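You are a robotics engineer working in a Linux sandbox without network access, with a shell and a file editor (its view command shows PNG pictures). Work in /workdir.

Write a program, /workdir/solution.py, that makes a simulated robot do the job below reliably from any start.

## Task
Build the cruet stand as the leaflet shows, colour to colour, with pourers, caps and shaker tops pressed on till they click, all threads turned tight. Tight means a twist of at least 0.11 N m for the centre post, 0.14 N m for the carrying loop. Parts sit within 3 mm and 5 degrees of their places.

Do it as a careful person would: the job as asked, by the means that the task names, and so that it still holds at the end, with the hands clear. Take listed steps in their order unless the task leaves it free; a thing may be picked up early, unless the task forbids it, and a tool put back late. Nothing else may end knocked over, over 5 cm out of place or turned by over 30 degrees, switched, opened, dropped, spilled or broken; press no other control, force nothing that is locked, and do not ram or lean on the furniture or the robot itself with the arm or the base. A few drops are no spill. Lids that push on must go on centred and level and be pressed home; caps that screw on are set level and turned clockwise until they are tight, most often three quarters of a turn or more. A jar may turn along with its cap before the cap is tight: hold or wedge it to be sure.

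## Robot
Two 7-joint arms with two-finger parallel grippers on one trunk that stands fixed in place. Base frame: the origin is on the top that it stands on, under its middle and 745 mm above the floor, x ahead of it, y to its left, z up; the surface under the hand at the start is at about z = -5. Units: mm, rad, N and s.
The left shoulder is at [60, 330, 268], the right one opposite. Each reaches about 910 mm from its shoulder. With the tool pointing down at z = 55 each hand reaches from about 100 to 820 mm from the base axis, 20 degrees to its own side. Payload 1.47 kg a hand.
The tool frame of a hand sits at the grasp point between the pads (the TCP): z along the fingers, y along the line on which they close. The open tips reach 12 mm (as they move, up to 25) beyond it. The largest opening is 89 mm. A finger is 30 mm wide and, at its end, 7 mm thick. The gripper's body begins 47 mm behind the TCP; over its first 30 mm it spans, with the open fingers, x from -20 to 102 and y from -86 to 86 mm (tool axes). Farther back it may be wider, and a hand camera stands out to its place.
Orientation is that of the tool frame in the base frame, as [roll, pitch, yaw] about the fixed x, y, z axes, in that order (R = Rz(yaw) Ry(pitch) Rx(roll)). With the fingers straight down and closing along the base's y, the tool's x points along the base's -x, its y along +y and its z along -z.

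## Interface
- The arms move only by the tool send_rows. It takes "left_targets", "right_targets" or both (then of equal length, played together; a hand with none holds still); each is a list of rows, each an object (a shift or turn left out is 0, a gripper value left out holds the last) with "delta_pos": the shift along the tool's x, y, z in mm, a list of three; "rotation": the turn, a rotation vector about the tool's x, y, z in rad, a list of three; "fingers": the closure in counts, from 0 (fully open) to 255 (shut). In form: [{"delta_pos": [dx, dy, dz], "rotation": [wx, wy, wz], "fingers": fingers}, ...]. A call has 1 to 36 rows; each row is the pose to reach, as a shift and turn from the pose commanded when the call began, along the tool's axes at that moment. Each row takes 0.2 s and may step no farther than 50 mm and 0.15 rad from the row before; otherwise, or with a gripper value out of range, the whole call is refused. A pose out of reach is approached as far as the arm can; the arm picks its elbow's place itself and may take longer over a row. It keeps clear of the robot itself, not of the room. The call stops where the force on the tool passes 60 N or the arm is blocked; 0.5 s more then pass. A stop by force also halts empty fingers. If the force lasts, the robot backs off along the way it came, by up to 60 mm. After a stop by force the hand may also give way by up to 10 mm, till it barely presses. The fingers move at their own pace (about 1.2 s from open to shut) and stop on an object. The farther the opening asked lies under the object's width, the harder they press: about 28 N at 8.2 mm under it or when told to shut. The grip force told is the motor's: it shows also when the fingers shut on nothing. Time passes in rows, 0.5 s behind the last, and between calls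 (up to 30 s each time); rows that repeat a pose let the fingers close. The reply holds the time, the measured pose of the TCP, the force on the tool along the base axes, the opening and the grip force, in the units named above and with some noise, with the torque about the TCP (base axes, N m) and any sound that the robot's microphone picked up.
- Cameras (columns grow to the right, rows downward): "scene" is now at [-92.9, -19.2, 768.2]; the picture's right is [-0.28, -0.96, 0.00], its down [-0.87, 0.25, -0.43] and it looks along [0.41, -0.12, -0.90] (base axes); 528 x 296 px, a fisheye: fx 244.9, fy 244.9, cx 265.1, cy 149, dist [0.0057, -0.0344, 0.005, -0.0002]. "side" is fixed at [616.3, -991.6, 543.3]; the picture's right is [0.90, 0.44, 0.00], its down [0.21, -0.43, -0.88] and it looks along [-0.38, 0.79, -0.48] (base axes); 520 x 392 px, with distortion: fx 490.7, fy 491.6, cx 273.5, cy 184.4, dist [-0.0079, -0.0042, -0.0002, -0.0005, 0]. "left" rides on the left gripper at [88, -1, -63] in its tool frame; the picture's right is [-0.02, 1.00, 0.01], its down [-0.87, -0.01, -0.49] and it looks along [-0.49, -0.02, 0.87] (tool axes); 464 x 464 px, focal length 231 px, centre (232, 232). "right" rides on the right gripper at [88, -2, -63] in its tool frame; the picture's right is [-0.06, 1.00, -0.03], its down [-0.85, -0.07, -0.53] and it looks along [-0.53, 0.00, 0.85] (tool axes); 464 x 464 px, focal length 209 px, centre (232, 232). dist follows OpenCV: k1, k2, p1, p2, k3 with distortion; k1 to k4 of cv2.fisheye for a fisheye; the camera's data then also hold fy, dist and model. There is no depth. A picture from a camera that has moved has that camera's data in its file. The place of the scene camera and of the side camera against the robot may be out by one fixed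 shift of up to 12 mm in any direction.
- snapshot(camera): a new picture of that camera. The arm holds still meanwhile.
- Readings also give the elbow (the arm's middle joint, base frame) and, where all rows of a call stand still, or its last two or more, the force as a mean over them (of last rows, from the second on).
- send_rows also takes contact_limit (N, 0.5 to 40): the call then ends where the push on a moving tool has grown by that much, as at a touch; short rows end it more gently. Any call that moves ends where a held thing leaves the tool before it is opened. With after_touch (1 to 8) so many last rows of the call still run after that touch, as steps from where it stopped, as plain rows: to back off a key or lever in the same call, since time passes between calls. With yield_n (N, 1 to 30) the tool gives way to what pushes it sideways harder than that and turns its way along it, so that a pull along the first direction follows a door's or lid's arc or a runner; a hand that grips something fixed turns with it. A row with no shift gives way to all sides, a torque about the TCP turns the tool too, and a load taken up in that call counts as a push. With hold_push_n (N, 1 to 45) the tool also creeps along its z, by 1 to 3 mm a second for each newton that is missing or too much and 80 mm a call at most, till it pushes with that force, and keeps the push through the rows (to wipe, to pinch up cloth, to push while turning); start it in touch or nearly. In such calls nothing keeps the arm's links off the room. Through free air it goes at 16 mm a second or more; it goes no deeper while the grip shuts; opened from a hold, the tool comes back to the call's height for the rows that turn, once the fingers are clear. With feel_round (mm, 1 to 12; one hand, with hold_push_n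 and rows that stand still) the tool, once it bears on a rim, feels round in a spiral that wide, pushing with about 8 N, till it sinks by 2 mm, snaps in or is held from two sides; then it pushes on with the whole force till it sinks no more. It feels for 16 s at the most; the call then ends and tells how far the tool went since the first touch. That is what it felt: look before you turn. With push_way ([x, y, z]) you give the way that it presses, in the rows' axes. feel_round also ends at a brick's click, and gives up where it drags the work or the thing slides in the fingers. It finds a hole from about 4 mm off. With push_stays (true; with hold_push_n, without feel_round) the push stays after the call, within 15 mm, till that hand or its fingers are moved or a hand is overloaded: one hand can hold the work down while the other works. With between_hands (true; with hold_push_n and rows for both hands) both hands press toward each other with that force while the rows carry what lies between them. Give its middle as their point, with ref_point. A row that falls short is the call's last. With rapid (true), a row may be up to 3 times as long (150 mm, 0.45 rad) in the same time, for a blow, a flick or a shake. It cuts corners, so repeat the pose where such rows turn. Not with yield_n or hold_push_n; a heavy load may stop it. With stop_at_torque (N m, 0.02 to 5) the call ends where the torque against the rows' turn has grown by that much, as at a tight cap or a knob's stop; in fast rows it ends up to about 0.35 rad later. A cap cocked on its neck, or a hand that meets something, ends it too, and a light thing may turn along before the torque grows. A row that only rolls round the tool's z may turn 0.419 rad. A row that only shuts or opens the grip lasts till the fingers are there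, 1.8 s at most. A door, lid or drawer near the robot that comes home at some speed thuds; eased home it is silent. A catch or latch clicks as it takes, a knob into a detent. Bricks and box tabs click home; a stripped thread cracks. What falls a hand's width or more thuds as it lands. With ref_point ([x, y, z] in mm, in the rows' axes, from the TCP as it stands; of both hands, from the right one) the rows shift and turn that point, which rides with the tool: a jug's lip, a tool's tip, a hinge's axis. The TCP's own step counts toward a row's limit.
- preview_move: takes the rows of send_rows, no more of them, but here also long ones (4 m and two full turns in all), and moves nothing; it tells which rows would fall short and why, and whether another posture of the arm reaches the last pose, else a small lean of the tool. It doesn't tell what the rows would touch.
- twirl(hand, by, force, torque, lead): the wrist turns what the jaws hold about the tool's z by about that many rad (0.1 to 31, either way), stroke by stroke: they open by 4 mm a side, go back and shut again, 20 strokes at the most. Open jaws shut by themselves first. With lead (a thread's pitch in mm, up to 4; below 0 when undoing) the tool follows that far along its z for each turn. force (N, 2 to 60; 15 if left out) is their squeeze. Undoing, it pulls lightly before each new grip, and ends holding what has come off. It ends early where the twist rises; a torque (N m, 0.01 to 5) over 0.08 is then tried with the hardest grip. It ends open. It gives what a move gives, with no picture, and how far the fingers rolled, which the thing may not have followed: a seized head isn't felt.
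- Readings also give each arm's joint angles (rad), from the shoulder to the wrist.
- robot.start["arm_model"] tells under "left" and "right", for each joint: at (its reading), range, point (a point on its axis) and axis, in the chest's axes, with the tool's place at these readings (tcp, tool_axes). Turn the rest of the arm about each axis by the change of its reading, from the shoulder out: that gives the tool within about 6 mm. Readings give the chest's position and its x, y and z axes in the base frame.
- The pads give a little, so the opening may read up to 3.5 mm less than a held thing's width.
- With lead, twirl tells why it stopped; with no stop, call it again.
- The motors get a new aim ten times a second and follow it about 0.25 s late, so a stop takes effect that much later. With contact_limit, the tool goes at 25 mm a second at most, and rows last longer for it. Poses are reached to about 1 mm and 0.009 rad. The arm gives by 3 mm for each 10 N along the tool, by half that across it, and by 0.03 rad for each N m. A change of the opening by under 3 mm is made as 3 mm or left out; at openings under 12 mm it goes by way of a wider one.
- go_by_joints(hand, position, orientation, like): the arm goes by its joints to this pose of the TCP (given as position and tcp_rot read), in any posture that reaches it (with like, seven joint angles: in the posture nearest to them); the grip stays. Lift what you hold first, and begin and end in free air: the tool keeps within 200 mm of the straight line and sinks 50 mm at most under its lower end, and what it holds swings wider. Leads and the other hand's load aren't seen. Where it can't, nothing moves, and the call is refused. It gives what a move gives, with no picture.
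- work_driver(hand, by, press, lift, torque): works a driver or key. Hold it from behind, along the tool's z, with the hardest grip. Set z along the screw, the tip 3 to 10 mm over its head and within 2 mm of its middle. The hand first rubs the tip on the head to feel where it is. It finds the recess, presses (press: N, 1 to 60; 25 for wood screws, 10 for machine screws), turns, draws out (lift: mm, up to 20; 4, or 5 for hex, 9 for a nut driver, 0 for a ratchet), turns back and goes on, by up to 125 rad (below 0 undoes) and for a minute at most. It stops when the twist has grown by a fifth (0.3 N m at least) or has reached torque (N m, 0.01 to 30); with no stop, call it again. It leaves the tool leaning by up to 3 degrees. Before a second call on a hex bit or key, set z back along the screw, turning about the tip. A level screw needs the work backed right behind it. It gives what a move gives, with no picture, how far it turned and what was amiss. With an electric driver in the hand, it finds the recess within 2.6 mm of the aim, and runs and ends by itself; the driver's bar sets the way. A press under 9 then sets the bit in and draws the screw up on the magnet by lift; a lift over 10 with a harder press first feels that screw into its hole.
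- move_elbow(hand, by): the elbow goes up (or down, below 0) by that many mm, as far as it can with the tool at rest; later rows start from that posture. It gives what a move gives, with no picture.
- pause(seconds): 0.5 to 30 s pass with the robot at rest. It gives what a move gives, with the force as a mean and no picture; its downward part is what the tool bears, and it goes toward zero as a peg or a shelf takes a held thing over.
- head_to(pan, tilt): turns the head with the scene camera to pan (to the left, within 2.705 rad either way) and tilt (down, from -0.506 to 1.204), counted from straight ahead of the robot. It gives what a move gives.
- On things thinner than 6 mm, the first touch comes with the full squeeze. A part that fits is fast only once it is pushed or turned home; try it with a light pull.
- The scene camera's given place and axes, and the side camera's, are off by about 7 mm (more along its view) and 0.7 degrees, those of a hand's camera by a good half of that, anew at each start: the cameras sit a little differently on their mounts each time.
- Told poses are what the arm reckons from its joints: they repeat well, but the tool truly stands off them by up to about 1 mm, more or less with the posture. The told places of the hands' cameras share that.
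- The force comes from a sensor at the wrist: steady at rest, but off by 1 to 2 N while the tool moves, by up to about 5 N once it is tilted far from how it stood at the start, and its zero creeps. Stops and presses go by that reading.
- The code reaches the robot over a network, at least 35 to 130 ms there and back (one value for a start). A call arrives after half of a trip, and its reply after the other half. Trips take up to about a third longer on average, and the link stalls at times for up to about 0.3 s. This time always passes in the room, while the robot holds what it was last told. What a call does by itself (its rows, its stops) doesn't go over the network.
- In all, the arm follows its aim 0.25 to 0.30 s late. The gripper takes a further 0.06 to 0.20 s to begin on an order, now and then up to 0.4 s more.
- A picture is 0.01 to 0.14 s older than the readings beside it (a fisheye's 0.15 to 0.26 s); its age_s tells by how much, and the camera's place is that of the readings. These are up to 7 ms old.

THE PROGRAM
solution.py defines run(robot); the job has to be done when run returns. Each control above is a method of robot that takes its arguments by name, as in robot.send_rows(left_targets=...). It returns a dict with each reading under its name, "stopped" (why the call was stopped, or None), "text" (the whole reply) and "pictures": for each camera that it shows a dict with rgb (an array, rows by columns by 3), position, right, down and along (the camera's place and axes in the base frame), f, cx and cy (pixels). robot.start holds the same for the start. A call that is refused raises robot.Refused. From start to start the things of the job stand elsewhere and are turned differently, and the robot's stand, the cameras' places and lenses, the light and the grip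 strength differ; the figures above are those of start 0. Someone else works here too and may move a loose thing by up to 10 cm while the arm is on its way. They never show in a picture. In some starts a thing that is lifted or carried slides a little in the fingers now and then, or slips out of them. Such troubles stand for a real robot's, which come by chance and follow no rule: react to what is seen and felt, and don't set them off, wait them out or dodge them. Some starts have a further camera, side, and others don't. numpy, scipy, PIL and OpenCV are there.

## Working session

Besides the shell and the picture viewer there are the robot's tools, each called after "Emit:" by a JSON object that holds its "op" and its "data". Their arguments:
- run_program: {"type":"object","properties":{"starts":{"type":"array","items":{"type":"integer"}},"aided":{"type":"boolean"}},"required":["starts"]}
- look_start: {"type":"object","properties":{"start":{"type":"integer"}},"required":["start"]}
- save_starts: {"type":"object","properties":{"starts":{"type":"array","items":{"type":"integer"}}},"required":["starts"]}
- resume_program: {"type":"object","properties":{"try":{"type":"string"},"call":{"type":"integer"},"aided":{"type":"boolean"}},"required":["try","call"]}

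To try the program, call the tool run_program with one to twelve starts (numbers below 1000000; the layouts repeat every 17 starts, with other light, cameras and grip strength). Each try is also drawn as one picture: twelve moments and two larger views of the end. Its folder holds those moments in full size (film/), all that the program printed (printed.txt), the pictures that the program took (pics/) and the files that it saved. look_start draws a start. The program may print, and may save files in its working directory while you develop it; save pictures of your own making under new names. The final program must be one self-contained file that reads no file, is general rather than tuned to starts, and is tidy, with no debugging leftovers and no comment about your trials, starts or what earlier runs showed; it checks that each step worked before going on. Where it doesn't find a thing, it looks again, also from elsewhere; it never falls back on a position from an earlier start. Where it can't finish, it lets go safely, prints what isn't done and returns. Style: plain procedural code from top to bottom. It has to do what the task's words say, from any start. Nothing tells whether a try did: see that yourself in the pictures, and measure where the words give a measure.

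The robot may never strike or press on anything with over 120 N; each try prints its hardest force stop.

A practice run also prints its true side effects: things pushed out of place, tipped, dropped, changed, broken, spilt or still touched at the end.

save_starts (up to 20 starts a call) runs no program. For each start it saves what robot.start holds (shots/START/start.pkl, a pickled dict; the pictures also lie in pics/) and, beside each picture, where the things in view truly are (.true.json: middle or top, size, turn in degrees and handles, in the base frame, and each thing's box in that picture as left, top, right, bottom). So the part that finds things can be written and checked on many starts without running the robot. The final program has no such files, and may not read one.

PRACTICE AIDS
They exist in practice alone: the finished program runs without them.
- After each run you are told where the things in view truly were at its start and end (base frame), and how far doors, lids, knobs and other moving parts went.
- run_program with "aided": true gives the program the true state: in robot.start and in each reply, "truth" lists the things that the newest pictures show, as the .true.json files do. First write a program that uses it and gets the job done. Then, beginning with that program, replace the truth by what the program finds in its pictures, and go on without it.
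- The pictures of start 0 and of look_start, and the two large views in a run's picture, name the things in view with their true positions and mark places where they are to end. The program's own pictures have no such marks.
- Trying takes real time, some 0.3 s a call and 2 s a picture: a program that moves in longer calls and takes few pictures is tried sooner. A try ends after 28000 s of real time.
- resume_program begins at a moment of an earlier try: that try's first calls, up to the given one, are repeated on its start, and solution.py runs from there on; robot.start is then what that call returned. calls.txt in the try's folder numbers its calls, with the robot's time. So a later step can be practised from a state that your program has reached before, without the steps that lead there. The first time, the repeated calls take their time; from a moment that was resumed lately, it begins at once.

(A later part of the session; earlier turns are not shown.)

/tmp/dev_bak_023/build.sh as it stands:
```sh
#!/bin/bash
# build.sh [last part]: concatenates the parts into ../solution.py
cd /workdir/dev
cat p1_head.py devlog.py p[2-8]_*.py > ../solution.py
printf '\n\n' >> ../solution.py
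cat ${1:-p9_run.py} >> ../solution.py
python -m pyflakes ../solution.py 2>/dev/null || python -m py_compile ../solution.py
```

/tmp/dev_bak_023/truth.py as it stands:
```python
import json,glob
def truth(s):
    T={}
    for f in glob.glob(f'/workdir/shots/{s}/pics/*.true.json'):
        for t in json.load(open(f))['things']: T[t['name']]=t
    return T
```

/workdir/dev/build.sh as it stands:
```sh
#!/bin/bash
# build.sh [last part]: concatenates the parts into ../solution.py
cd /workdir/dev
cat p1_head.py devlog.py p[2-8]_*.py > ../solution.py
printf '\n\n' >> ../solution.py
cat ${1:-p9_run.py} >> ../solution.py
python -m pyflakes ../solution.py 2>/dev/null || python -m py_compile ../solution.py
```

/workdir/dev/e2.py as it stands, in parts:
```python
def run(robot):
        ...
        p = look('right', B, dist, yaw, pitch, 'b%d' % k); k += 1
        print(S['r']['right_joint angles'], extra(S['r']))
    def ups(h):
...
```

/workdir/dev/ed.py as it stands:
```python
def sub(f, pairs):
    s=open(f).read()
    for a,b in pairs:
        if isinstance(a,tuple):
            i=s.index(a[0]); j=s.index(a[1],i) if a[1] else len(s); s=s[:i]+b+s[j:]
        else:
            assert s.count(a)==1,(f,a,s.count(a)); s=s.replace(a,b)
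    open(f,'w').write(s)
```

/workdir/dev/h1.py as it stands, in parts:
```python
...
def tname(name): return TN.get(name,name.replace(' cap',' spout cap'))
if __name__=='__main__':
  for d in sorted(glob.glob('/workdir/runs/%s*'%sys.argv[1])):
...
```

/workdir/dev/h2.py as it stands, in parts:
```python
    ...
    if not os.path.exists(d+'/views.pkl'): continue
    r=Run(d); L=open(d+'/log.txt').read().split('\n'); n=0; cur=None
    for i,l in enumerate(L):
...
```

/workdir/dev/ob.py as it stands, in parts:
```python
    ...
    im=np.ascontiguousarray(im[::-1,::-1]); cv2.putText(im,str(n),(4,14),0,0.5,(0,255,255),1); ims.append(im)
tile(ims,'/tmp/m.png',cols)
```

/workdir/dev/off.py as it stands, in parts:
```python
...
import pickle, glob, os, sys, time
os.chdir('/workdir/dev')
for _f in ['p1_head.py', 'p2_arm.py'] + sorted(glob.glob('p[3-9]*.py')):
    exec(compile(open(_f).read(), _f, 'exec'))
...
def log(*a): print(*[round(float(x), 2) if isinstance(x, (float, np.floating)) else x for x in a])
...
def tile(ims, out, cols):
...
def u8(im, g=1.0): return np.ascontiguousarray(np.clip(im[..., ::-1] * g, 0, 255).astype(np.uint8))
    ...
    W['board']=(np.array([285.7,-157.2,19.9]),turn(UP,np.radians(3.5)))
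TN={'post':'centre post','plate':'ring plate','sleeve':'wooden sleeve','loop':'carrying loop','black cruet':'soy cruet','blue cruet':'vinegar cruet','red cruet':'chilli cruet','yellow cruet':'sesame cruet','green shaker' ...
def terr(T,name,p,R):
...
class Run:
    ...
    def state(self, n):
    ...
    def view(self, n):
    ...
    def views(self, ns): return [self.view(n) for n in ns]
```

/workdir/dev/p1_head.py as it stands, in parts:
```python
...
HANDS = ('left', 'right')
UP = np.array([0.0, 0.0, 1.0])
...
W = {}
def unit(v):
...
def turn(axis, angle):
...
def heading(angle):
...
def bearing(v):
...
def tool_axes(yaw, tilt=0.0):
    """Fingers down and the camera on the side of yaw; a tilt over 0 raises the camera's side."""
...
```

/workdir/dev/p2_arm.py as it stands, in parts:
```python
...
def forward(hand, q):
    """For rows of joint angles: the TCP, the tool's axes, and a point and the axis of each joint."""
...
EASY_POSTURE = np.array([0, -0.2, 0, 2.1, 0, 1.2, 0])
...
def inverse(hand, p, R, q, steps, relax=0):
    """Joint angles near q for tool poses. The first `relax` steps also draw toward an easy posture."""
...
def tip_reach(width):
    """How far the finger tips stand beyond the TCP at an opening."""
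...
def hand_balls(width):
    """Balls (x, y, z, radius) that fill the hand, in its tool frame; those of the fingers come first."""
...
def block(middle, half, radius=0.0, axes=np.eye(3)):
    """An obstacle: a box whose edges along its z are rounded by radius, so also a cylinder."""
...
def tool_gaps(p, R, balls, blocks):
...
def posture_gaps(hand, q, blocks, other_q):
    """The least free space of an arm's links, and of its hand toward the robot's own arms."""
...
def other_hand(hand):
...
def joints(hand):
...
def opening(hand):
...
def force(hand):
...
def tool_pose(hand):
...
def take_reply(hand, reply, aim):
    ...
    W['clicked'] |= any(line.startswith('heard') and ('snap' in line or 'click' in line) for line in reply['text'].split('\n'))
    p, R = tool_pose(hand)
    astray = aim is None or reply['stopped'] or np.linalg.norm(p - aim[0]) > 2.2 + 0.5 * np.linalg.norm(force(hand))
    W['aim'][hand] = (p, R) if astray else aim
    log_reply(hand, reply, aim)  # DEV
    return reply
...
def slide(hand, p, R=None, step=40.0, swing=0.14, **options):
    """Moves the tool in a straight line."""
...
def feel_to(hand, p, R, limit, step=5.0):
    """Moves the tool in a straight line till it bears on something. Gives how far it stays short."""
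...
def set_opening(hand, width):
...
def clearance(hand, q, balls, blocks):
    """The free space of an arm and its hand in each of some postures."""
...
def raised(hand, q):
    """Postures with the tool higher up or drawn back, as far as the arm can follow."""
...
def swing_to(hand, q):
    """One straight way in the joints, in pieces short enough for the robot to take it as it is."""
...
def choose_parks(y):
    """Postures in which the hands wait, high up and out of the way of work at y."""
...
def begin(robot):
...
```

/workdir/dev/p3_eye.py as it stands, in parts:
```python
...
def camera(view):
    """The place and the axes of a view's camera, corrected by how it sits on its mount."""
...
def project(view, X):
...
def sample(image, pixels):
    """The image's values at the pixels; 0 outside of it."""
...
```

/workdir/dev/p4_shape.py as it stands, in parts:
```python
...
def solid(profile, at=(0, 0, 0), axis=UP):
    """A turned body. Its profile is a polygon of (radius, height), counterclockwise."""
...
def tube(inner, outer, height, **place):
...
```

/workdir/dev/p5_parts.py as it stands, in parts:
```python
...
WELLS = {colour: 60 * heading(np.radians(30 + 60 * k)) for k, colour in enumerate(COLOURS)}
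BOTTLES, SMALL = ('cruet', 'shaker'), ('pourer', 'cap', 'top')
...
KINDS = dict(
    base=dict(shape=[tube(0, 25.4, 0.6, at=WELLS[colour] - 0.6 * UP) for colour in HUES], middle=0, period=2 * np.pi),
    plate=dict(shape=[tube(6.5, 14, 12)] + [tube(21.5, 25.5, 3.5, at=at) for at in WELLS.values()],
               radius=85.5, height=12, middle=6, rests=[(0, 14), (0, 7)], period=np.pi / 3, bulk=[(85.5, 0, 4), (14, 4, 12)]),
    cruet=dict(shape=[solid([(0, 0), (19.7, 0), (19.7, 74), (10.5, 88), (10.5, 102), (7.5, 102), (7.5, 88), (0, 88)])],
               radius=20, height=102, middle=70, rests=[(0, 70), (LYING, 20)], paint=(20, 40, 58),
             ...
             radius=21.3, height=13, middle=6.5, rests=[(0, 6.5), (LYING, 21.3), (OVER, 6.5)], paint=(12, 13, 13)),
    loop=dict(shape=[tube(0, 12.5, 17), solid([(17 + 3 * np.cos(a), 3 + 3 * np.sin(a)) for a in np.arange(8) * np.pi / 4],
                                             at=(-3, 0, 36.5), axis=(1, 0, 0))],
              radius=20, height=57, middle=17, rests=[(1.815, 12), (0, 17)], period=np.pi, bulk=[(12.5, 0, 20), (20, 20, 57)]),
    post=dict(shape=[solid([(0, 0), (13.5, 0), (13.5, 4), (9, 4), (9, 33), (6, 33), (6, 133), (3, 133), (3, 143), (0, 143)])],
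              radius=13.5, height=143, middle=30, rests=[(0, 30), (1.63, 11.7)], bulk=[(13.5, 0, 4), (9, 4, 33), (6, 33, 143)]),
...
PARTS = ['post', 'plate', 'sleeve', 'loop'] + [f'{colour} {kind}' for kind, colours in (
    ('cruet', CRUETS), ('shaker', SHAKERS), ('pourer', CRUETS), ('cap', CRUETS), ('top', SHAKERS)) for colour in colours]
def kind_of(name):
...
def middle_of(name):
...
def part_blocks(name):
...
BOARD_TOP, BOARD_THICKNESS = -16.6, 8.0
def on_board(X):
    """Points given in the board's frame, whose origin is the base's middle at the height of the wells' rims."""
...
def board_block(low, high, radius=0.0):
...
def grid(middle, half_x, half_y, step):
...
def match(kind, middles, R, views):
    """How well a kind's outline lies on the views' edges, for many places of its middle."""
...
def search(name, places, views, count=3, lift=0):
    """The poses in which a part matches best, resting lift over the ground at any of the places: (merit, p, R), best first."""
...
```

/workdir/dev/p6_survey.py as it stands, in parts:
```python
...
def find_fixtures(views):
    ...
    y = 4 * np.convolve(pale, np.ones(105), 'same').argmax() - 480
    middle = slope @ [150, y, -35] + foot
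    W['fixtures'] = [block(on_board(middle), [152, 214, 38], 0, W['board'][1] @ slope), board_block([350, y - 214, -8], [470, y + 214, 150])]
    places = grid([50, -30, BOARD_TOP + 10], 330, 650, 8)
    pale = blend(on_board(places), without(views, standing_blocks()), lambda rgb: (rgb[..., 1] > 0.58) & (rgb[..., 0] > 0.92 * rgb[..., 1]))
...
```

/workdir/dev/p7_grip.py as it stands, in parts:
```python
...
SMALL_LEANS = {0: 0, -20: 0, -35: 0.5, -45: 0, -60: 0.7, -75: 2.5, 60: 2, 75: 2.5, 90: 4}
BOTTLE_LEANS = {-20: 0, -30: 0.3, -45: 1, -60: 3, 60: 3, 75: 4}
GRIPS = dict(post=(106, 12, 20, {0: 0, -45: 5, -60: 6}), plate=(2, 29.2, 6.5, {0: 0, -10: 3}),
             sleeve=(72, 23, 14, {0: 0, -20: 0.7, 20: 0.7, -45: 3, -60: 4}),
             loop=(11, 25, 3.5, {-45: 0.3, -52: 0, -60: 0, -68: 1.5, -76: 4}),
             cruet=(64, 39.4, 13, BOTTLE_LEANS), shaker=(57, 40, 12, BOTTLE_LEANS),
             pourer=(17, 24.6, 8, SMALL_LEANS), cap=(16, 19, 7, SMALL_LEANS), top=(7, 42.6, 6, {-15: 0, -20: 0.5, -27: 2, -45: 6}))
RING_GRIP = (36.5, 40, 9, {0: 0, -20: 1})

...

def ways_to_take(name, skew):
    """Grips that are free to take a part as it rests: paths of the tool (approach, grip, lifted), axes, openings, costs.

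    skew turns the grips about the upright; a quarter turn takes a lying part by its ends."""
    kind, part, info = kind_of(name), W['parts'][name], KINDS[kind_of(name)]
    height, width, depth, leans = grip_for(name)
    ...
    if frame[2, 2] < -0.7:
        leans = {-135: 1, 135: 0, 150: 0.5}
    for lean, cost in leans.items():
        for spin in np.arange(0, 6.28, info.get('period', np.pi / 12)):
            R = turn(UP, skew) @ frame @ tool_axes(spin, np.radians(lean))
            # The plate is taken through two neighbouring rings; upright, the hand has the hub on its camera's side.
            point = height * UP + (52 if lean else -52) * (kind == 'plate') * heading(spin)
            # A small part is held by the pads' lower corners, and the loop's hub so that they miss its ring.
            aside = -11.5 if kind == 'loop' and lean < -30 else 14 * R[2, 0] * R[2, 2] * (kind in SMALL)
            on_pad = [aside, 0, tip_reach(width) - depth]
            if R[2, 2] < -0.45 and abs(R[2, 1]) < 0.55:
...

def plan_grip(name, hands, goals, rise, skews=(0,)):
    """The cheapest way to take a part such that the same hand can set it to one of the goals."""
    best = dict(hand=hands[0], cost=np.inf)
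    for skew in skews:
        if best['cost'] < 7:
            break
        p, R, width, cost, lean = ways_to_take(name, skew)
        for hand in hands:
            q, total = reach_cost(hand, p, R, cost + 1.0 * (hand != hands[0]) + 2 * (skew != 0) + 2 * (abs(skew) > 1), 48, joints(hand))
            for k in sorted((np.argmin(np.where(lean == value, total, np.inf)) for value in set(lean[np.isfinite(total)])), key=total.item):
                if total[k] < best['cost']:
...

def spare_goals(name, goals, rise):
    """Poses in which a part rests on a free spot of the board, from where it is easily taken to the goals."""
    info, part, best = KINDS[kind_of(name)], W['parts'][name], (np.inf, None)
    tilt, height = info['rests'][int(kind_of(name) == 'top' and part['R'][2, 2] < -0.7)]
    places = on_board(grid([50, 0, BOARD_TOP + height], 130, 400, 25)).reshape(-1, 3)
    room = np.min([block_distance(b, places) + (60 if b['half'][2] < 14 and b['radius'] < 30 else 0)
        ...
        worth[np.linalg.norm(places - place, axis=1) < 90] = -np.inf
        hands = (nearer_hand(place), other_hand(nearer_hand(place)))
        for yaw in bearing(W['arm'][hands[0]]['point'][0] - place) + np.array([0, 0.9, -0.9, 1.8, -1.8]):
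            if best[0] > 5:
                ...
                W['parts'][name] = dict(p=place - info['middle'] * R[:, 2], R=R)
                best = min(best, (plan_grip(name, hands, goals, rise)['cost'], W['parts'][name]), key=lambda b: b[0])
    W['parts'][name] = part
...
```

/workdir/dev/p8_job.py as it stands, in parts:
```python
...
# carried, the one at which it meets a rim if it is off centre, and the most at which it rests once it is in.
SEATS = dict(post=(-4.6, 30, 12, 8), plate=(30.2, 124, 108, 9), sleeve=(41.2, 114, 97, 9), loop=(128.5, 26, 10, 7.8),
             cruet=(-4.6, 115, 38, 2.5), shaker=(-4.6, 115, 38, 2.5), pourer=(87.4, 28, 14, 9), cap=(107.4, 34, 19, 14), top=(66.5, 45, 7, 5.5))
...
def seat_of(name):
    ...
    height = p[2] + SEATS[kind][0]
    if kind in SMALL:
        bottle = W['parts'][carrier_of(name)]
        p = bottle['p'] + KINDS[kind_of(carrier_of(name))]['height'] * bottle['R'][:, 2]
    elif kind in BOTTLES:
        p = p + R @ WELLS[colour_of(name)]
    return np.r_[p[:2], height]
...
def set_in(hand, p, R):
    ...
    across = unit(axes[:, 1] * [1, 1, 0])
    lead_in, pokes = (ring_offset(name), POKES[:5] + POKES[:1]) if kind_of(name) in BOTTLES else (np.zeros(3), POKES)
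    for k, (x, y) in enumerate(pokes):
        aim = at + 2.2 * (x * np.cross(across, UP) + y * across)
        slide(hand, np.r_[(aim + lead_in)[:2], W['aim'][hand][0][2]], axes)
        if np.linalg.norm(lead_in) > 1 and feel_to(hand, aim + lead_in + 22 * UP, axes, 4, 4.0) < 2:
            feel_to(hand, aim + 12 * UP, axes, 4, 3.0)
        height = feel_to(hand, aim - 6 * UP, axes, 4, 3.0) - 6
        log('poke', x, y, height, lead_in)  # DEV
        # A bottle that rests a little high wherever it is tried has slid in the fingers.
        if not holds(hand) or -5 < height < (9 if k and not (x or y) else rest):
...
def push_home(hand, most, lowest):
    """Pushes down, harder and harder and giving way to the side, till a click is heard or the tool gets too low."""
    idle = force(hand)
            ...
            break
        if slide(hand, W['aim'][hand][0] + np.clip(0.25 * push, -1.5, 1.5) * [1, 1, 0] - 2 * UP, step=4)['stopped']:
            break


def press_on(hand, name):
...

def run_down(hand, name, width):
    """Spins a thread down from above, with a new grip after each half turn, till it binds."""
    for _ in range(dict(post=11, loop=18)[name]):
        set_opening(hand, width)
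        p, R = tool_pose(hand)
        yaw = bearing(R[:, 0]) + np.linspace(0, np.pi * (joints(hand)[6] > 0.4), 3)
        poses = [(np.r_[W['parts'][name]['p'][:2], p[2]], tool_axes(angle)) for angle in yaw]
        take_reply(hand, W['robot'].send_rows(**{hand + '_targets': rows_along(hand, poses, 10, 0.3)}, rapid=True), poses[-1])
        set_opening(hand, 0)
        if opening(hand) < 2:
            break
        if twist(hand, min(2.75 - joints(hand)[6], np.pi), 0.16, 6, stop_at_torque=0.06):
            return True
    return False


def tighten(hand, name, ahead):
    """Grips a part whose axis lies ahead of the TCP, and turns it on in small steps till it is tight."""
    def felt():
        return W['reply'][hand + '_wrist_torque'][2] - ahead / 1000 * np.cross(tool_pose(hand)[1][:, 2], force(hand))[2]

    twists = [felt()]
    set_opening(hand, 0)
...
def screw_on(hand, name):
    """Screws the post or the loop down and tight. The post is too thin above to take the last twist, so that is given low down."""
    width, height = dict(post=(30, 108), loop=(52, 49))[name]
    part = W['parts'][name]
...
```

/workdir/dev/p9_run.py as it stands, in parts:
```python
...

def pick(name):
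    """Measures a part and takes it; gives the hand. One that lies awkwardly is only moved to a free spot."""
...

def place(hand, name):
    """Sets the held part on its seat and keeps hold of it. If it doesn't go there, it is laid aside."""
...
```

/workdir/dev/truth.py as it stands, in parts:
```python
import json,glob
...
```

```bash
cd /workdir/dev; python - <<'E'
from ed import sub
sub('p2_arm.py',[("""    p, R = tool_pose(hand)
    astray = aim is None or reply['stopped'] or np.linalg.norm(p - aim[0]) > 2.2 + 0.5 * np.linalg.norm(force(hand))
    W['aim'][hand] = (p, R) if astray else aim
""","""    W['aim'][hand] = tool_pose(hand) if aim is None or reply['stopped'] or 'out of reach' in reply['text'] else aim
""")])
sub('p5_parts.py',[(("    loop=dict(","    post=dict("),"""    loop=dict(shape=[tube(0, 13, 14), solid([(18 + 2.4 * np.cos(a), 2.4 + 2.4 * np.sin(a)) for a in np.arange(8) * np.pi / 4],
                                           at=(-2.4, 0, 34.5), axis=(1, 0, 0))],
              radius=20.5, height=55, middle=17, rests=[(1.81, 11.2), (0, 17)], period=np.pi, bulk=[(13, 0, 19), (20.5, 19, 55)]),
""")])
sub('p6_survey.py',[("""    middle = slope @ [150, y, -35] + foot
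    W['fixtures'] = [block(on_board(middle), [152, 214, 38], 0, W['board'][1] @ slope), board_block([350, y - 214, -8], [470, y + 214, 150])]
""","""    W['fixtures'] = [block(on_board(slope @ [155, y, -10] + foot), [155, 214, 13], 0, W['board'][1] @ slope),
                     board_block([250, y - 214, -8], [450, y + 214, -4]), board_block([380, y - 135, -8], [450, y + 135, 200])]
""")])
sub('p7_grip.py',[("60: 3, 75: 4}","60: 3, 75: 4, 85: 5}"),("loop=(11, 25, 3.5,","loop=(10, 26, 3.5,"),("RING_GRIP = (36.5, 40,","RING_GRIP = (34.5, 41,"),
("""            point = height * UP + (52 if lean else -52) * (kind == 'plate') * heading(spin)
""","""            point = height * UP + (52 if lean else -52) * (kind == 'plate') * heading(spin)
            # Pads that lie across a cap have to end above its rim, or they would land on the pourer.
            point += 6.5 * UP * (kind == 'cap' and 55 < abs(lean) < 80 and not skew)
""")])
sub('p8_job.py',[("loop=(128.5, 26, 10, 7.8)","loop=(130.3, 26, 8.5, 7.5)"),
("""    lead_in, pokes = (ring_offset(name), POKES[:5] + POKES[:1]) if kind_of(name) in BOTTLES else (np.zeros(3), POKES)
""","""    lead_in, pokes = (ring_offset(name), POKES[:5] + POKES[:1]) if kind_of(name) in BOTTLES else (np.zeros(3), POKES)
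    if name == 'loop':
        # It sinks onto its stud by so little that the stud's top is felt first, beside the hole.
        beside = at - 7 * unit(axes[:, 2] * [1, 1, 0] + 0.01 * np.cross(across, UP))
        slide(hand, beside + (entry + 8) * UP, axes, step=12)
        rest = min(feel_to(hand, beside - 6 * UP, axes, 4, 3.0) - 7, entry + 5)
        log('NOTE stud', round(rest + 1, 1))  # DEV
        slide(hand, beside + (max(rest, entry) + 6) * UP, axes, step=12)
"""),
("""        if slide(hand, W['aim'][hand][0] + np.clip(0.25 * push, -1.5, 1.5) * [1, 1, 0] - 2 * UP, step=4)['stopped']:
            break
""","""        if slide(hand, W['aim'][hand][0] + np.clip(0.25 * push, -1.5, 1.5) * [1, 1, 0] - 2 * UP, step=4)['stopped']:
            break
    slide(hand, tool_pose(hand)[0], step=6)
"""),
('''till a click is heard or the tool gets too low."""''','''till a click is heard or the tool gets too low; then eases off."""'''),
(("def run_down(","def tighten("),'''def run_down(hand, name, width):
    """Spins a thread down from above, with a new grip after each half turn, till it binds."""
    q, (p, R) = joints(hand), tool_pose(hand)
    clockwise = np.sign(forward(hand, q)[3][0, 6] @ -UP)
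    for _ in range(dict(post=11, loop=18)[name]):
        set_opening(hand, width)
        roll = (clockwise * q[6] + bearing(R[:, 0]) - bearing(tool_pose(hand)[1][:, 0]) + 2.8) % np.pi - 2.8
        axes = tool_axes(bearing(R[:, 0]) + clockwise * q[6] - roll)
        if not swing_to(hand, inverse(hand, p, axes, np.r_[q[:6], clockwise * roll], 5)[0][0]):
            break
        set_opening(hand, 0)
        if opening(hand) < 2:
            break
        gripped_at = tool_pose(hand)[0]
        if twist(hand, min(2.6 - roll, np.pi), 0.16, 6, stop_at_torque=0.06):
            return True
        # A hand that is off the thread's axis is drawn toward that axis as it turns.
        p = p + np.clip((tool_pose(hand)[0] - gripped_at) / 2, -1.5, 1.5) * [1, 1, 0]
    return False


'''),("loop=(52, 49)","loop=(53, 47)")])
E
cat > /tmp/a.py <<'E'
import sys; sys.path.insert(0,'/workdir/dev')
from off import *
import off
r=Run('025_start44'); r.state(96); name='yellow cruet'; t=time.time()
print(plan_grip(name,('right','left'),seat_goals(name),115).get('note'))
r=Run('025_start46')
for l in open(r.d+'/log.txt'):
    if 'measured loop' in l: ns=eval(l[l.rindex('['):]); print(l.strip()); break
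r.state(ns[-1]); name='loop'; s,p,R=locate(name,middle_of(name),r.views(ns)); W['parts'][name]=dict(p=p,R=R)
print(plan_grip(name,('right','left'),seat_goals(name),26).get('note'))
p,R,w,c,lean=ways_to_take(name,0); print(np.c_[lean,w,c,R[:,2,2]])
print({n:np.linalg.norm((middle_of(n)-middle_of(name))[:2]).round() for n in W['parts'] if np.linalg.norm((middle_of(n)-middle_of(name))[:2])<160})
r=Run('025_start42')
n=[int(l.split()[3]) for l in open(r.d+'/log.txt') if '  snap' in l and float(l[1:l.index(' ')])<842][-1]; r.state(n)
W['reply']['right_joint angles']=np.r_[W['park']['right'][:6],0]; print(r.meta[n]['state']['reply']['right_joint angles'],W['park']['right'])
for q in ([ 1.27 ,0.1,0.11,2.14,-0.67,0.62,-1.87],[0.83,0.12,0.57,2.13,-0.74,0.66,-1.82]):
    q=np.array([q]); tcp,ax=forward('left',q)[:2]
    for j7 in (-2,0,2): print(tcp,tool_gaps(tcp,ax,hand_balls(40),obstacles()).min(),posture_gaps('left',q,obstacles(),np.r_[W['park']['right'][:6],j7]))
    print([clearance('left',x[None],hand_balls(40),obstacles()) for x in raised('left',q)])
E
python /tmp/a.py
```

```text
grip yellow cruet None None
None
[427.3 485] measured loop 0.0 0.5 0.0 [ 501.1  -224.01   16.05] [ 0.25 -0.93 -0.26] [ 0.97  0.21 -0.4 ] [48, 49]
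grip loop ('right', -76, 0, 6.0, 7.1, 8.5) [-0.02  0.32  0.02  2.15  0.56  0.91 -2.25]
('right', -76, 0, 6.0, 7.1, 8.5)
[[-45.    38.      inf  -0.54]
 [-52.    38.      inf  -0.64]
 [-60.    38.      inf  -0.74]
 [-68.    38.      inf  -0.82]
 [-76.    38.     5.98  -0.89]
 [-45.    33.      inf  -0.54]
 [-52.    33.      inf  -0.64]
 [-60.    33.      inf  -0.74]
 [-68.    33.      inf  -0.82]
 [-76.    33.     7.48  -0.89]]
{'green shaker': np.float64(90.0), 'loop': np.float64(0.0)}
[-0.26, -0.579, -0.199, 1.904, -0.106, 1.808, -0.091] [-0.26 -0.58 -0.2   1.9  -0.11  1.81 -0.45]
[[ 213.73 -201.17  200.36]] 6.867845365250847 [10.58]
[[ 213.73 -201.17  200.36]] 6.867845365250847 [10.58]
[[ 213.73 -201.17  200.36]] 6.867845365250847 [10.58]
[array([21.12]), array([15.63]), array([11.39]), array([13.22]), array([-3.23])]
[[ 211.56 -201.04  200.17]] 8.797040222788617 [9.09]
[[ 211.56 -201.04  200.17]] 8.797040222788617 [9.09]
[[ 211.56 -201.04  200.17]] 8.797040222788617 [9.09]
[array([20.21]), array([12.07]), array([8.03]), array([10.66]), array([-8.95])]
```

```bash
cd /workdir/dev && cat > /tmp/a.py <<'E'
import sys; sys.path.insert(0,'/workdir/dev')
from off import *
import off,re
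off.log=lambda *a: None
def lean_of(name, views):
    kind = kind_of(name); ring = seat_of(name) + 37 * UP; out=[]
    views = without(views, [b for other in W['mounted'] if other in ('loop','sleeve') for b in part_blocks(other)][:0])
    for tilt in (0,0.12,0.17):
        best=[]
        for a in np.arange(0, 6.28, 0.3 if tilt else 7):
            R=turn(heading(a),tilt)
            middles = grid(ring + 20 * tilt * UP + (KINDS[kind]['middle'] - 37) * R[:, 2], 2, 2, 1).reshape(-1, 3)
            best.append(match(kind, middles, R, views).max())
        out.append(max(best))
    return np.array(out)
for d in sorted(glob.glob('/workdir/runs/025_start4[246]')+glob.glob('/workdir/runs/023_start3[59]')):
    r=Run(d); s=''
    for l in open(d+'/log.txt'):
        m=re.search(r'INSPECT (\w+ \w+) ',l)
        if m and kind_of(m[1]) in SMALL+BOTTLES:
            ns=eval(l[l.rindex('['):]); r.state(ns[-1]); name=m[1]; b=carrier_of(name) if kind_of(name) in SMALL else name
            x=lean_of(b,r.views(ns)); s+=' %d%s:%d/%d'%(ns[0],kind_of(name)[:2],100*x[0],100*x[1:].max())
    print(d[-2:],s)
E
python /tmp/a.py
```

```text
35  72cr:54/42 79cr:54/36 86cr:50/40 93cr:51/35 100sh:49/47 107sh:46/42 114po:37/35 135po:32/31 142po:36/33 149po:40/33 157ca:35/33 165ca:35/35 173ca:38/33 187ca:39/45 194to:33/34 201to:37/36
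39  65cr:52/35 72cr:52/36 79cr:48/37 86cr:47/34 93sh:53/47 100sh:55/52 111po:36/35 118po:33/37 125po:36/31 134po:37/32 142ca:25/21 150ca:30/29 158ca:37/31 192to:25/28 203to:26/31
42  58cr:51/37 64cr:50/38 70cr:50/33 76cr:46/31 85sh:48/46 91sh:53/44 97po:42/38 103po:38/32 109po:40/40 115po:22/28 126ca:32/28 137ca:40/38 144ca:39/33 151ca:35/30 157to:33/34 163to:32/31
44  67cr:49/35 73cr:54/36 79cr:50/37 101sh:53/50 107sh:56/55 113po:36/38 119po:37/35 125po:34/37 135ca:31/40 137ca:21/37 139ca:31/36 159ca:38/32 161ca:38/37 178ca:34/28 180ca:29/36 187ca:38/34 194ca:37/30 200to:27/28 206to:29/32
46  66cr:50/40 77cr:53/37 83cr:48/41 89cr:54/38 95sh:53/46 101sh:52/48 110po:33/31 119po:34/38 125po:36/33 131po:39/44 138ca:39/37 145ca:37/35 152ca:37/31 163ca:34/32 169to:30/32 175to:35/35
```

```bash
cd /workdir/dev && python - <<'E'
from ed import sub
sub('p7_grip.py',[
('''def ways_to_take(name, skew):
    """Grips that are free to take a part as it rests: paths of the tool (approach, grip, lifted), axes, openings, costs.

    skew turns the grips about the upright; a quarter turn takes a lying part by its ends."""
''','''def ways_to_take(name, skew, any_way):
    """Grips that are free to take a part as it rests: paths of the tool (approach, grip, lifted), axes, openings, costs.

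    skew turns the grips about the upright; a quarter turn takes a lying part by its ends. With any_way,
    a lying part may also be taken such that it can't be stood up."""
'''),
("""        leans = {-135: 1, 135: 0, 150: 0.5}
""","""        leans = {-135: 1, 135: 0, 150: 0.5}
    elif any_way and frame[2, 2] < 0.7:
        leans = {**leans, -100: 4, 100: 4, -125: 5, 125: 5}
"""),
("""aside = -11.5 if kind == 'loop' and lean < -30 else""","""aside = 11.5 * np.sign(lean) if kind == 'loop' and abs(lean) > 30 else"""),
('''def plan_grip(name, hands, goals, rise, skews=(0,)):
    """The cheapest way to take a part such that the same hand can set it to one of the goals."""
    best = dict(hand=hands[0], cost=np.inf)
    for skew in skews:
        if best['cost'] < 7:
            break
        p, R, width, cost, lean = ways_to_take(name, skew)
        for hand in hands:
            q, total = reach_cost(hand, p, R, cost + 1.0 * (hand != hands[0]) + 2 * (skew != 0) + 2 * (abs(skew) > 1), 48, joints(hand))
''','''def plan_grip(name, first, goals, rise, any_way=False):
    """The cheapest way to take a part such that the same hand, best the one given first, can set it to one of the goals."""
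    best = dict(hand=first, cost=np.inf)
    for skew in (0, 0.4, -0.4, np.pi / 2, -np.pi / 2) if any_way and kind_of(name) in ('pourer', 'cap') else (0,):
        if best['cost'] < 7:
            break
        p, R, width, cost, lean = ways_to_take(name, skew, any_way)
        for hand in (first, other_hand(first)):
            q, total = reach_cost(hand, p, R, cost + 1.0 * (hand != first) + 2 * (skew != 0) + 2 * (abs(skew) > 1), 48, joints(hand))
'''),
('''def spare_goals(name, goals, rise):
    """Poses in which a part rests on a free spot of the board, from where it is easily taken to the goals."""
    info, part, best = KINDS[kind_of(name)], W['parts'][name], (np.inf, None)
    tilt, height = info['rests'][int(kind_of(name) == 'top' and part['R'][2, 2] < -0.7)]
''','''def spare_goals(name, goals, rise, rest=0):
    """Poses in which a part rests in one of its ways on a free spot of the board, from where it is easily taken to the goals."""
    info, part, best = KINDS[kind_of(name)], W['parts'][name], (np.inf, None)
    tilt, height = info['rests'][rest]
'''),
("""        hands = (nearer_hand(place), other_hand(nearer_hand(place)))
        for yaw in bearing(W['arm'][hands[0]]['point'][0] - place)""","""        for yaw in bearing(W['arm'][nearer_hand(place)]['point'][0] - place)"""),
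("plan_grip(name, hands, goals, rise)['cost'], W","plan_grip(name, nearer_hand(place), goals, rise)['cost'], W"),
])
sub('p8_job.py',[("""    if kind in SMALL:
        bottle = W['parts'][carrier_of(name)]""","""    if kind in SMALL and carrier_of(name) in W['mounted']:
        bottle = W['parts'][carrier_of(name)]"""),("    elif kind in BOTTLES:\n        p = p + R @ WELLS","    elif kind in BOTTLES + SMALL:\n        p = p + R @ WELLS")])
sub('p9_run.py',[(("def pick(name):","def place("),'''def move_aside(hand, name, most):
    """Moves a part to a free spot. False if there is no grip for that which costs less than most."""
    for rest in (0, 1):
        spare = spare_goals(name, seat_goals(name), SEATS[kind_of(name)][1], rest)
        plan = spare and plan_grip(name, hand, spare, 30, True)
        if plan and plan['cost'] < most:
            if take(name, plan):
                put_down(plan['hand'], spare)
            return True
    return False


def pick(name):
    """Measures a part and takes it; gives the hand. If it lies awkwardly, it is only moved, or else a part that hems it in."""
    goals, rise = seat_goals(name), SEATS[kind_of(name)][1]
    known = name in W['parts'] and 'lost' not in W['parts'][name]
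    hand = known and plan_grip(name, nearer_hand(middle_of(name)), goals, rise)['hand']
    if not (hand and measure(hand, name)):
        if not find_again(name):
            return None
        hand = nearer_hand(middle_of(name))
    plan = plan_grip(name, hand, goals, rise)
    if plan['cost'] > 10 and move_aside(hand, name, plan['cost'] - 4):
        return None
    if np.isfinite(plan['cost']):
        return plan['hand'] if take(name, plan) else None
    loose = sorted((np.linalg.norm(middle_of(other) - middle_of(name)), other) for other in W['parts'] if other not in W['mounted'])
    for distance, other in loose[1:4]:
        if distance < 160 and measure(hand, other) and move_aside(hand, other, np.inf):
            break
    return None


''')])
E
cat > t3.py <<'E'
from off import *
import off
off.log=lambda *a: None
def mount(name): W['parts'][name]=dict(p=seat_of(name),R=W['base'][1]); W['mounted'].append(name)
def refix():
    b=W['fixtures'][0]
    if b['half'][2]<20: return
    y=((b['middle']-W['board'][0])@W['board'][1])[1]; slope, foot = turn([0, 1, 0], -np.radians(60)), np.array([243, 0, BOARD_TOP - BOARD_THICKNESS])
    W['fixtures'][:2]=[block(on_board(slope @ [155, y, -10] + foot), [155, 214, 13], 0, W['board'][1] @ slope), board_block([250, y - 214, -8], [450, y + 214, -4]), board_block([380, y - 135, -8], [450, y + 135, 200])]
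if __name__=='__main__':
  for d in sys.argv[1:]:
    r=Run(d); n=next(i for i in range(1,len(r.meta)) if len(r.meta[i]['state']['parts'])); r.state(n); W['unseen']=[]; W['mounted']=[]; choose_parks(W['base'][0][1]); out=[]; t0=time.time(); refix()
    for h in HANDS: W['reply'][h+'_joint angles']=W['park'][h]
    for name in PARTS:
        kind=kind_of(name); rise=SEATS[kind][1]; goals = seat_goals(name)
        for flip in range(1+(kind=='cap')) if name in W['parts'] else ():
            if flip: P=W['parts'][name]; W['parts'][name]=dict(p=P['p']+23*P['R'][:,2],R=P['R']*[1,-1,-1])
            f=nearer_hand(middle_of(name))
            plan=plan_grip(name,f,goals,rise); s=f"{plan['cost']:.0f}"
            if plan['cost']>10:
                s=f"\n   {name} {middle_of(name).round()} {plan.get('note')}"
                for rest in (0,1):
                    sg=spare_goals(name,goals,rise,rest); p2=plan_grip(name,f,sg,30,True) if sg else {}; s+=f" -> {p2.get('note')}"
                    if p2 and p2['cost']<plan['cost']-4: break
                s+='\n'
            out.append(s)
        mount(name)
    print(d,int(time.time()-t0),' '.join(out).replace('\n \n','\n'),flush=True)
E
(python t3.py 025_start44 025_start41 025_start42 & python t3.py 025_start45 025_start46 025_start47; wait)
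```

```text
025_start44 19 1 4 2 4 1 1 2 
   yellow cruet [ 713. -424.   15.] None -> None -> ('right', 100, 0, 11.2, 12.3, 12.9)
 6 3 4 4 7 5 8 4 5 7 
   red cap [ 312. -561.   13.] ('right', -45, 0, 0.2, 9.9, 11.6) -> ('right', -125, 0, 5.5, 5.9, 8.0) -> ('right', 60, -0.4, 2.4, 9.0, 17.3)
 5 
   yellow cap [ 196. -416.    5.] None -> ('left', -60, -1.6, 1.1, 8.3, 9.3)
 4 7 6
025_start45 22 1 6 2 2 1 1 1 1 3 5 5 8 3 7 6 
   black cap [230. 457.   4.] ('right', -35, 0, 4.5, 9.5, 10.7) -> ('left', 60, 1.6, 2.4, 7.0, 8.2) -> ('right', -35, 0, 4.5, 9.5, 13.1)
 6 
   blue cap [ 183. -341.   12.] None -> ('right', -45, 1.6, 0.2, 6.9, 8.1)
 6 
   red cap [202. 368.   4.] None -> ('left', -45, -1.6, 0.2, 6.8, 8.4)
 4 
   yellow cap [ 133. -102.    4.] ('right', 90, 0, 7.4, 11.0, 15.1) -> ('right', 75, -1.6, 3.0, 7.8, 8.8)
 4 5
025_start46 17 1 4 2 8 7 8 2 1 5 2 
   black pourer [ 117. -518.    4.] ('right', -75, 0, 6.1, 14.2, 16.9) -> ('right', -45, 1.6, 0.0, 6.9, 7.8)
   blue pourer [119.  18.   4.] None -> ('left', -45, -1.6, 0.5, 5.8, 6.7)
 3 7 5 
   black cap [116. 169.   2.] None -> ('right', -45, -1.6, 0.2, 6.5, 9.1)
 5 10 4 9 8 
   yellow cap [ 155. -253.    2.] None -> ('right', 125, -0.4, 5.3, 12.6, 15.0)
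 7 5
025_start41 26 1 3 2 5 1 1 1 1 3 2 3 
   blue pourer [ 88. 229.   6.] ('right', 60, 0, 5.9, 10.8, 12.8) -> ('left', -45, 0.4, 3.1, 6.9, 8.1)
 4 2 4 5 7 
   blue cap [ 102. -214.    3.] None -> ('left', -45, 1.6, 0.2, 8.4, 11.1)
 4 6 
   yellow cap [ 150. -100.    3.] ('right', 90, 0, 9.7, 11.6, 14.6) -> ('right', -60, -0.4, 1.1, 5.1, 7.8)
   yellow cap [ 150. -100.    3.] ('right', -75, 0, 3.0, 8.8, 10.8) -> ('left', 90, 0, 4.0, 6.4, 8.3) -> ('right', -35, 0, 4.5, 13.0, 16.8)
 4 5
025_start42 20 2 3 2 5 1 1 2 5 6 6 8 3 8 3 2 
   black cap [121. 204.  20.] None -> None -> None
   blue cap [ 182. -415.   18.] None -> ('right', -125, 0, 5.5, 5.9, 7.9)
 4 4 
   red cap [77. 71. 10.] None -> ('left', 125, 0, 5.9, 7.5, 9.7)
 3 3 8 8
025_start47 36 3 4 2 6 1 1 1 2 5 
   orange shaker [281. 709.  65.] ('left', -20, 0, 0.0, 0.6, 11.8) -> ('left', -20, 0, 0.0, 0.6, 1.1)
 3 
   blue pourer [173. 457.  12.] ('left', 90, 0, 4.0, 8.8, 11.1) -> ('left', -125, 0, 5.1, 5.7, 7.9) -> None
 3 3 6 4 4 9 4 
   red cap [ 33. 568.   1.] ('left', 90, 0, 4.0, 11.3, 15.0) -> ('left', -45, 1.6, 0.2, 6.6, 7.8)
 4 
   yellow cap [101. 107.   1.] ('right', 90, 0, 7.4, 11.7, 14.8) -> ('right', 125, 0, 5.3, 7.6, 9.4)
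 8 
   orange top [467. -23.   6.] ('left', -15, 0, 2.5, 4.2, 11.2) -> ('right', -15, 0, 2.5, 3.2, 4.1)
```

```bash
cd /workdir/dev && grep "black pourer\|pale" ../runs/021_start33/log.txt | cut -c1-200; ls -d ../runs/*start16 ../runs/*start33; python - <<'E'
import json,glob
for s in (16,):
    for f in sorted(glob.glob(f'/workdir/shots/{s}/pics/*.true.json')):
        T=json.load(open(f)); T=T if isinstance(T,list) else T.get('things',T)
        print(f,[t for t in T if 'black p' in str(t)])
E
```

```text
[65.3 56] pale [ -86.  -622.    -6.6] [  26.  -558.    -6.6]
[65.3 129] found black pourer 0.2 [  -5.43 -269.77   11.76] [ 0.95 -0.32  0.  ] [np.float64(0.2), np.float64(0.15)]
[176.8 256] measured black pourer 0.13 0.07 0.23 [   8.84 -280.86   11.21] [0.92 0.29 0.25] [13.95 -1.87  3.17] [45, 46]
[193.3 267] again black pourer [   8.76 -274.65   -0.41] 0.26 [ 119.56 -272.18   11.89]
[201.0 275] measured black pourer 0.09 0.06 0.2 [  93.03 -271.13   -2.74] [-0.23 -0.06  0.97] [-15.13   2.64  -0.05] [50, 51]
[201.0 275] again black pourer [   8.76 -274.65   -0.41] 0.16 [ 110.08 -359.1    11.89]
[213.6 285] again black pourer [  85.79 -183.42    7.58] 0.25 [ 119.98 -280.56   11.89]
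[220.1 290] measured black pourer 0.12 0.16 0.23 [ 115.56 -272.     11.14] [-0.99  0.12 -0.06] [-6.1   3.17 -1.66] [55, 56]
[220.1 290] again black pourer [  85.79 -183.42    7.58] 0.16 [  97.79 -270.42   -0.41]
[229.5 297] again black pourer [  63.73 -402.31    7.58] 0.14 [   6.73 -387.31   11.89]
[229.5 297] again black pourer [  63.73 -402.31    7.58] 0.11 [ 177.73 -438.31    7.59]
[237.8 305] again black pourer [ 304.68 -205.47    7.59] 0.23 [ 127.68 -280.47   -0.41]
[243.2 309] measured black pourer 0.13 0.12 0.19 [ 127.74 -257.26   11.72] [ 0.05 -1.   -0.07] [ 0.87  8.27 -3.89] [63, 64]
[243.2 309] again black pourer [ 304.68 -205.47    7.59] 0.15 [469.68 -28.47   7.59]
[251.7 316] again black pourer [ 282.63 -424.36    7.6 ] 0.13 [ 400.78 -578.33   19.89]
[251.7 316] again black pourer [ 282.63 -424.36    7.6 ] 0.13 [ 144.63 -523.36    7.59]
[265.1 327] again black pourer [107.84  35.48   7.57] 0.16 [224.84  20.48   7.59]
[265.1 327] again black pourer [107.84  35.48   7.57] 0.13 [224.84  83.48   7.59]
[276.0 335] again black pourer [  41.68 -621.2     7.59] 0.15 [ 207.87 -674.06   11.89]
[276.0 335] again black pourer [  41.68 -621.2     7.59] 0.14 [ 164.68 -507.2     7.59]
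[288.2 345] again black pourer [326.74  13.42   7.59] 0.18 [224.74  28.42   7.59]
[288.2 345] again black pourer [326.74  13.42   7.59] 0.11 [230.74  85.42   7.59]
[299.2 355] again black pourer [ 260.57 -643.26    7.61] 0.16 [ 190.89 -693.8    11.89]
[299.2 355] again black pourer [ 260.57 -643.26    7.61] 0.13 [ 246.73 -710.22   11.89]
[313.1 365] again black pourer [ 523.57 -227.53    7.61] 0.18 [ 631.57 -308.53   -0.41]
[313.1 365] again black pourer [ 523.57 -227.53    7.61] 0.08 [ 620.39 -306.66   11.89]
[320.9 371] again black pourer [ 501.52 -446.42    7.62] 0.16 [ 471.52 -515.42    7.59]
[320.9 371] again black pourer [ 501.52 -446.42    7.62] 0.12 [ 480.31 -422.95   19.89]
[330.7 379] again black pourer [129.9  254.37   7.57] 0.25 [128.14 365.32  11.89]
[337.4 383] measured black pourer 0.12 0.11 0.16 [146.96 329.66  11.89] [-0.77  0.63 -0.12] [  8.55 -11.27  -1.84] [89, 90]
[337.4 383] again black pourer [129.9  254.37   7.57] 0.17 [ -0.86 257.42  11.89]
[350.1 392] again black pourer [545.63  -8.64   7.61] 0.14 [666.82 -52.5   11.89]
[350.1 392] again black pourer [545.63  -8.64   7.61] 0.07 [ 668.42 -146.1    11.89]
[361.3 400] again black pourer [348.79 232.31   7.58] 0.15 [231.79 100.31   7.59]
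[361.3 400] again black pourer [348.79 232.31   7.58] 0.1 [312.82 180.05  19.89]
[372.5 408] again black pourer [ 479.46 -665.31    7.62] 0.21 [ 308.49 -711.57   11.89]
[377.9 412] measured black pourer 0.09 0.13 0.15 [ 288.37 -739.11    0.01] [ 0.08 -0.01  1.  ] [-12.94 -13.98   3.07] [100, 101]
[377.9 412] again black pourer [ 479.46 -665.31    7.62] 0.12 [ 300.7  -803.26   11.89]
[388.6 420] again black pourer [567.68 210.26   7.6 ] 0.14 [741.68  81.26  -0.41]
[388.6 420] again black pourer [567.68 210.26   7.6 ] 0.1 [735.    75.72  11.89]
[388.6 420] LOST black pourer False
../runs/014_start16
../runs/021_start33
/workdir/shots/16/pics/000_left.true.json []
/workdir/shots/16/pics/000_right.true.json []
/workdir/shots/16/pics/000_scene.true.json []
/workdir/shots/16/pics/000_side.true.json []
```

```bash
cd /workdir/dev && cat > /tmp/a.py <<'E'
import sys; sys.path.insert(0,'/workdir/dev')
from off import *
r=Run('021_start33'); ims=[]
T=[(n,t) for n in range(1,len(r.meta)) for t in r.meta[n]['truth'] if t['name']=='black pourer']; print(T[0],T[-1],[n for n,_ in T])
X=np.array(T[0][1]['centre'])
r.state(44)
for n in range(1,len(r.meta)):
    v=r.view(n); px=project(v,X); d=np.linalg.norm(camera(v)[0]-X)
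    if sample(v['clear'],px[None])[0]>0.5 and d<480:
        s=d/v['f']*3; M=np.array([[s,0,150-px[0]*s],[0,s,150-px[1]*s]]); im=cv2.warpAffine(u8(255*(v['rgb']/255)**0.7),M,(300,300),flags=cv2.INTER_CUBIC)[::-1,::-1].copy()
        cv2.putText(im,'%d %d %s'%(n,d,unit(camera(v)[0]-X).round(1)),(4,14),0,0.5,(0,255,255),1); ims.append(im)
tile(ims[:12],'/tmp/m.png',4)
print((X-W['board'][0])@W['board'][1])
E
python /tmp/a.py
```

```text
(3, {'name': 'black pourer', 'centre': [188.0, -684.0, 10.0], 'size': [25.0, 25.0, 39.0], 'yaw': 121.0, 'tilt': 90, 'foot_top_z': [-4.0, 25.0]}) (127, {'name': 'black pourer', 'centre': [188.0, -684.0, 10.0], 'size': [25.0, 25.0, 39.0], 'yaw': 121.0, 'tilt': 90, 'foot_top_z': [-4.0, 25.0]}) [3, 9, 14, 15, 16, 17, 18, 19, 20, 21, 22, 24, 26, 31, 35, 36, 41, 44, 50, 51, 52, 56, 57, 61, 63, 67, 68, 69, 70, 71, 72, 77, 78, 79, 84, 98, 100, 109, 110, 111, 112, 113, 114, 115, 116, 117, 118, 119, 120, 121, 122, 123, 124, 125, 126, 127]
[ -38.12 -517.82  -14.2 ]
```

View /tmp/m.png

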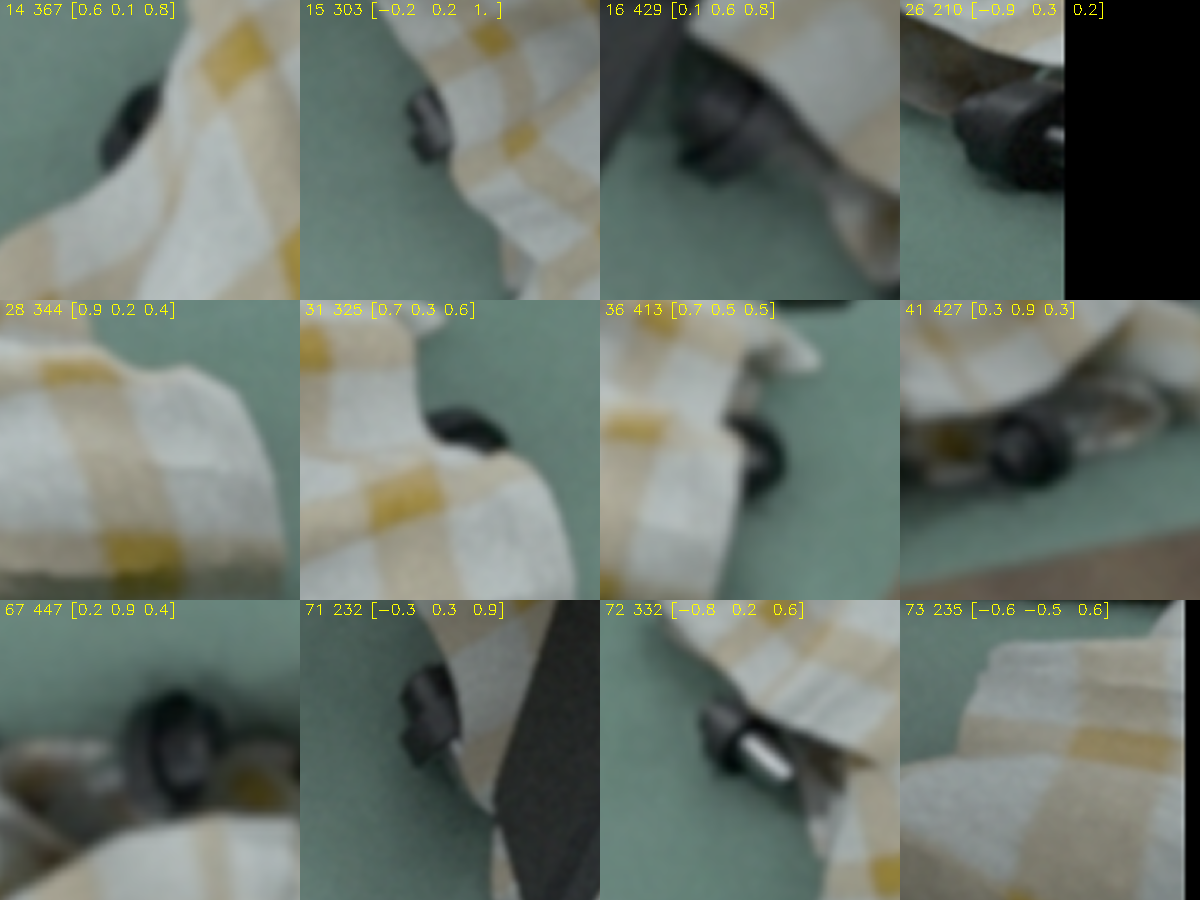

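```bash
cd /workdir/dev && cat > e16.py <<'E'
def run(robot):
    begin(robot)
    hand='right'; set_opening(hand,0)
    for x,y in ((215,-745),(215,-690),(150,-660)):
        p=np.array([x,y,110.]); R=tool_axes(0)
        q=inverse(hand,p,R,EASY_POSTURE+[-1.2,0,0,0,0,0,0],30,relax=20)[0][0]
        swing_to(hand,q); feel_to(hand,p-110*UP,R,3); print(x,y,tool_pose(hand)[0][2]-tip_reach(0)); slide(hand,p,R)
E
./build.sh e16.py
```

```text
(no output)
```

Emit:
{"op": "run_program", "data": {"starts": [16], "aided": true}}

```text
start 16: the program ran to its end; ended at 29 s after 15 calls; force stops 0; side effects: none; picture: runs/026_start16/film.png
truly, at the start (base frame, mm): ring plate middle [461.0, 69.0, 20.0], turned 46.0 degrees; wooden sleeve middle [311.0, -376.0, 51.0], turned 161.0 degrees; soy cruet middle [465.0, -487.0, 57.0], turned 105.0 degrees; vinegar cruet middle [315.0, -526.0, 57.0], turned -11.0 degrees; chilli cruet middle [354.0, 260.0, 57.0], turned 112.0 degrees; sesame cruet middle [317.0, 189.0, 57.0], turned 104.0 degrees; pepper shaker middle [440.0, -427.0, 45.0], turned -27.0 degrees; spice shaker middle [380.0, -485.0, 45.0], turned 44.0 degrees; centre post middle [344.0, -9.0, 78.0], turned 82.0 degrees; carrying loop middle [455.0, -220.0, 15.0], turned 63.0 degrees; black spout cap middle [165.0, 233.0, 7.0], turned 102.0 degrees; blue pourer middle [180.0, 51.0, 19.0], turned -97.0 degrees; blue spout cap middle [70.0, -571.0, 7.0], turned 97.0 degrees; red pourer middle [125.0, -522.0, 19.0], turned 140.0 degrees; red spout cap middle [246.0, -390.0, 16.0], turned -106.0 degrees; yellow pourer middle [121.0, 78.0, 11.0], turned 136.0 degrees
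truly, at the end (base frame, mm): ring plate middle [461.0, 69.0, 20.0], turned 46.0 degrees; wooden sleeve middle [311.0, -376.0, 51.0], turned 161.0 degrees; soy cruet middle [465.0, -487.0, 57.0], turned 105.0 degrees; vinegar cruet middle [315.0, -526.0, 57.0], turned -11.0 degrees; chilli cruet middle [354.0, 260.0, 57.0], turned 112.0 degrees; sesame cruet middle [317.0, 189.0, 57.0], turned 104.0 degrees; pepper shaker middle [440.0, -427.0, 45.0], turned -27.0 degrees; spice shaker middle [380.0, -485.0, 45.0], turned 44.0 degrees; centre post middle [344.0, -9.0, 78.0], turned 82.0 degrees; carrying loop middle [455.0, -220.0, 15.0], turned 63.0 degrees; black pourer middle [173.0, -672.0, 10.0], turned 116.0 degrees; black spout cap middle [165.0, 233.0, 7.0], turned 102.0 degrees; blue pourer middle [180.0, 51.0, 19.0], turned -97.0 degrees; blue spout cap middle [70.0, -571.0, 7.0], turned 97.0 degrees; red pourer middle [125.0, -522.0, 19.0], turned 140.0 degrees; red spout cap middle [246.0, -390.0, 16.0], turned -106.0 degrees
215 -745 7.941360134997858
215 -690 0.8413601349978563
150 -660 -1.8586398650021465
```

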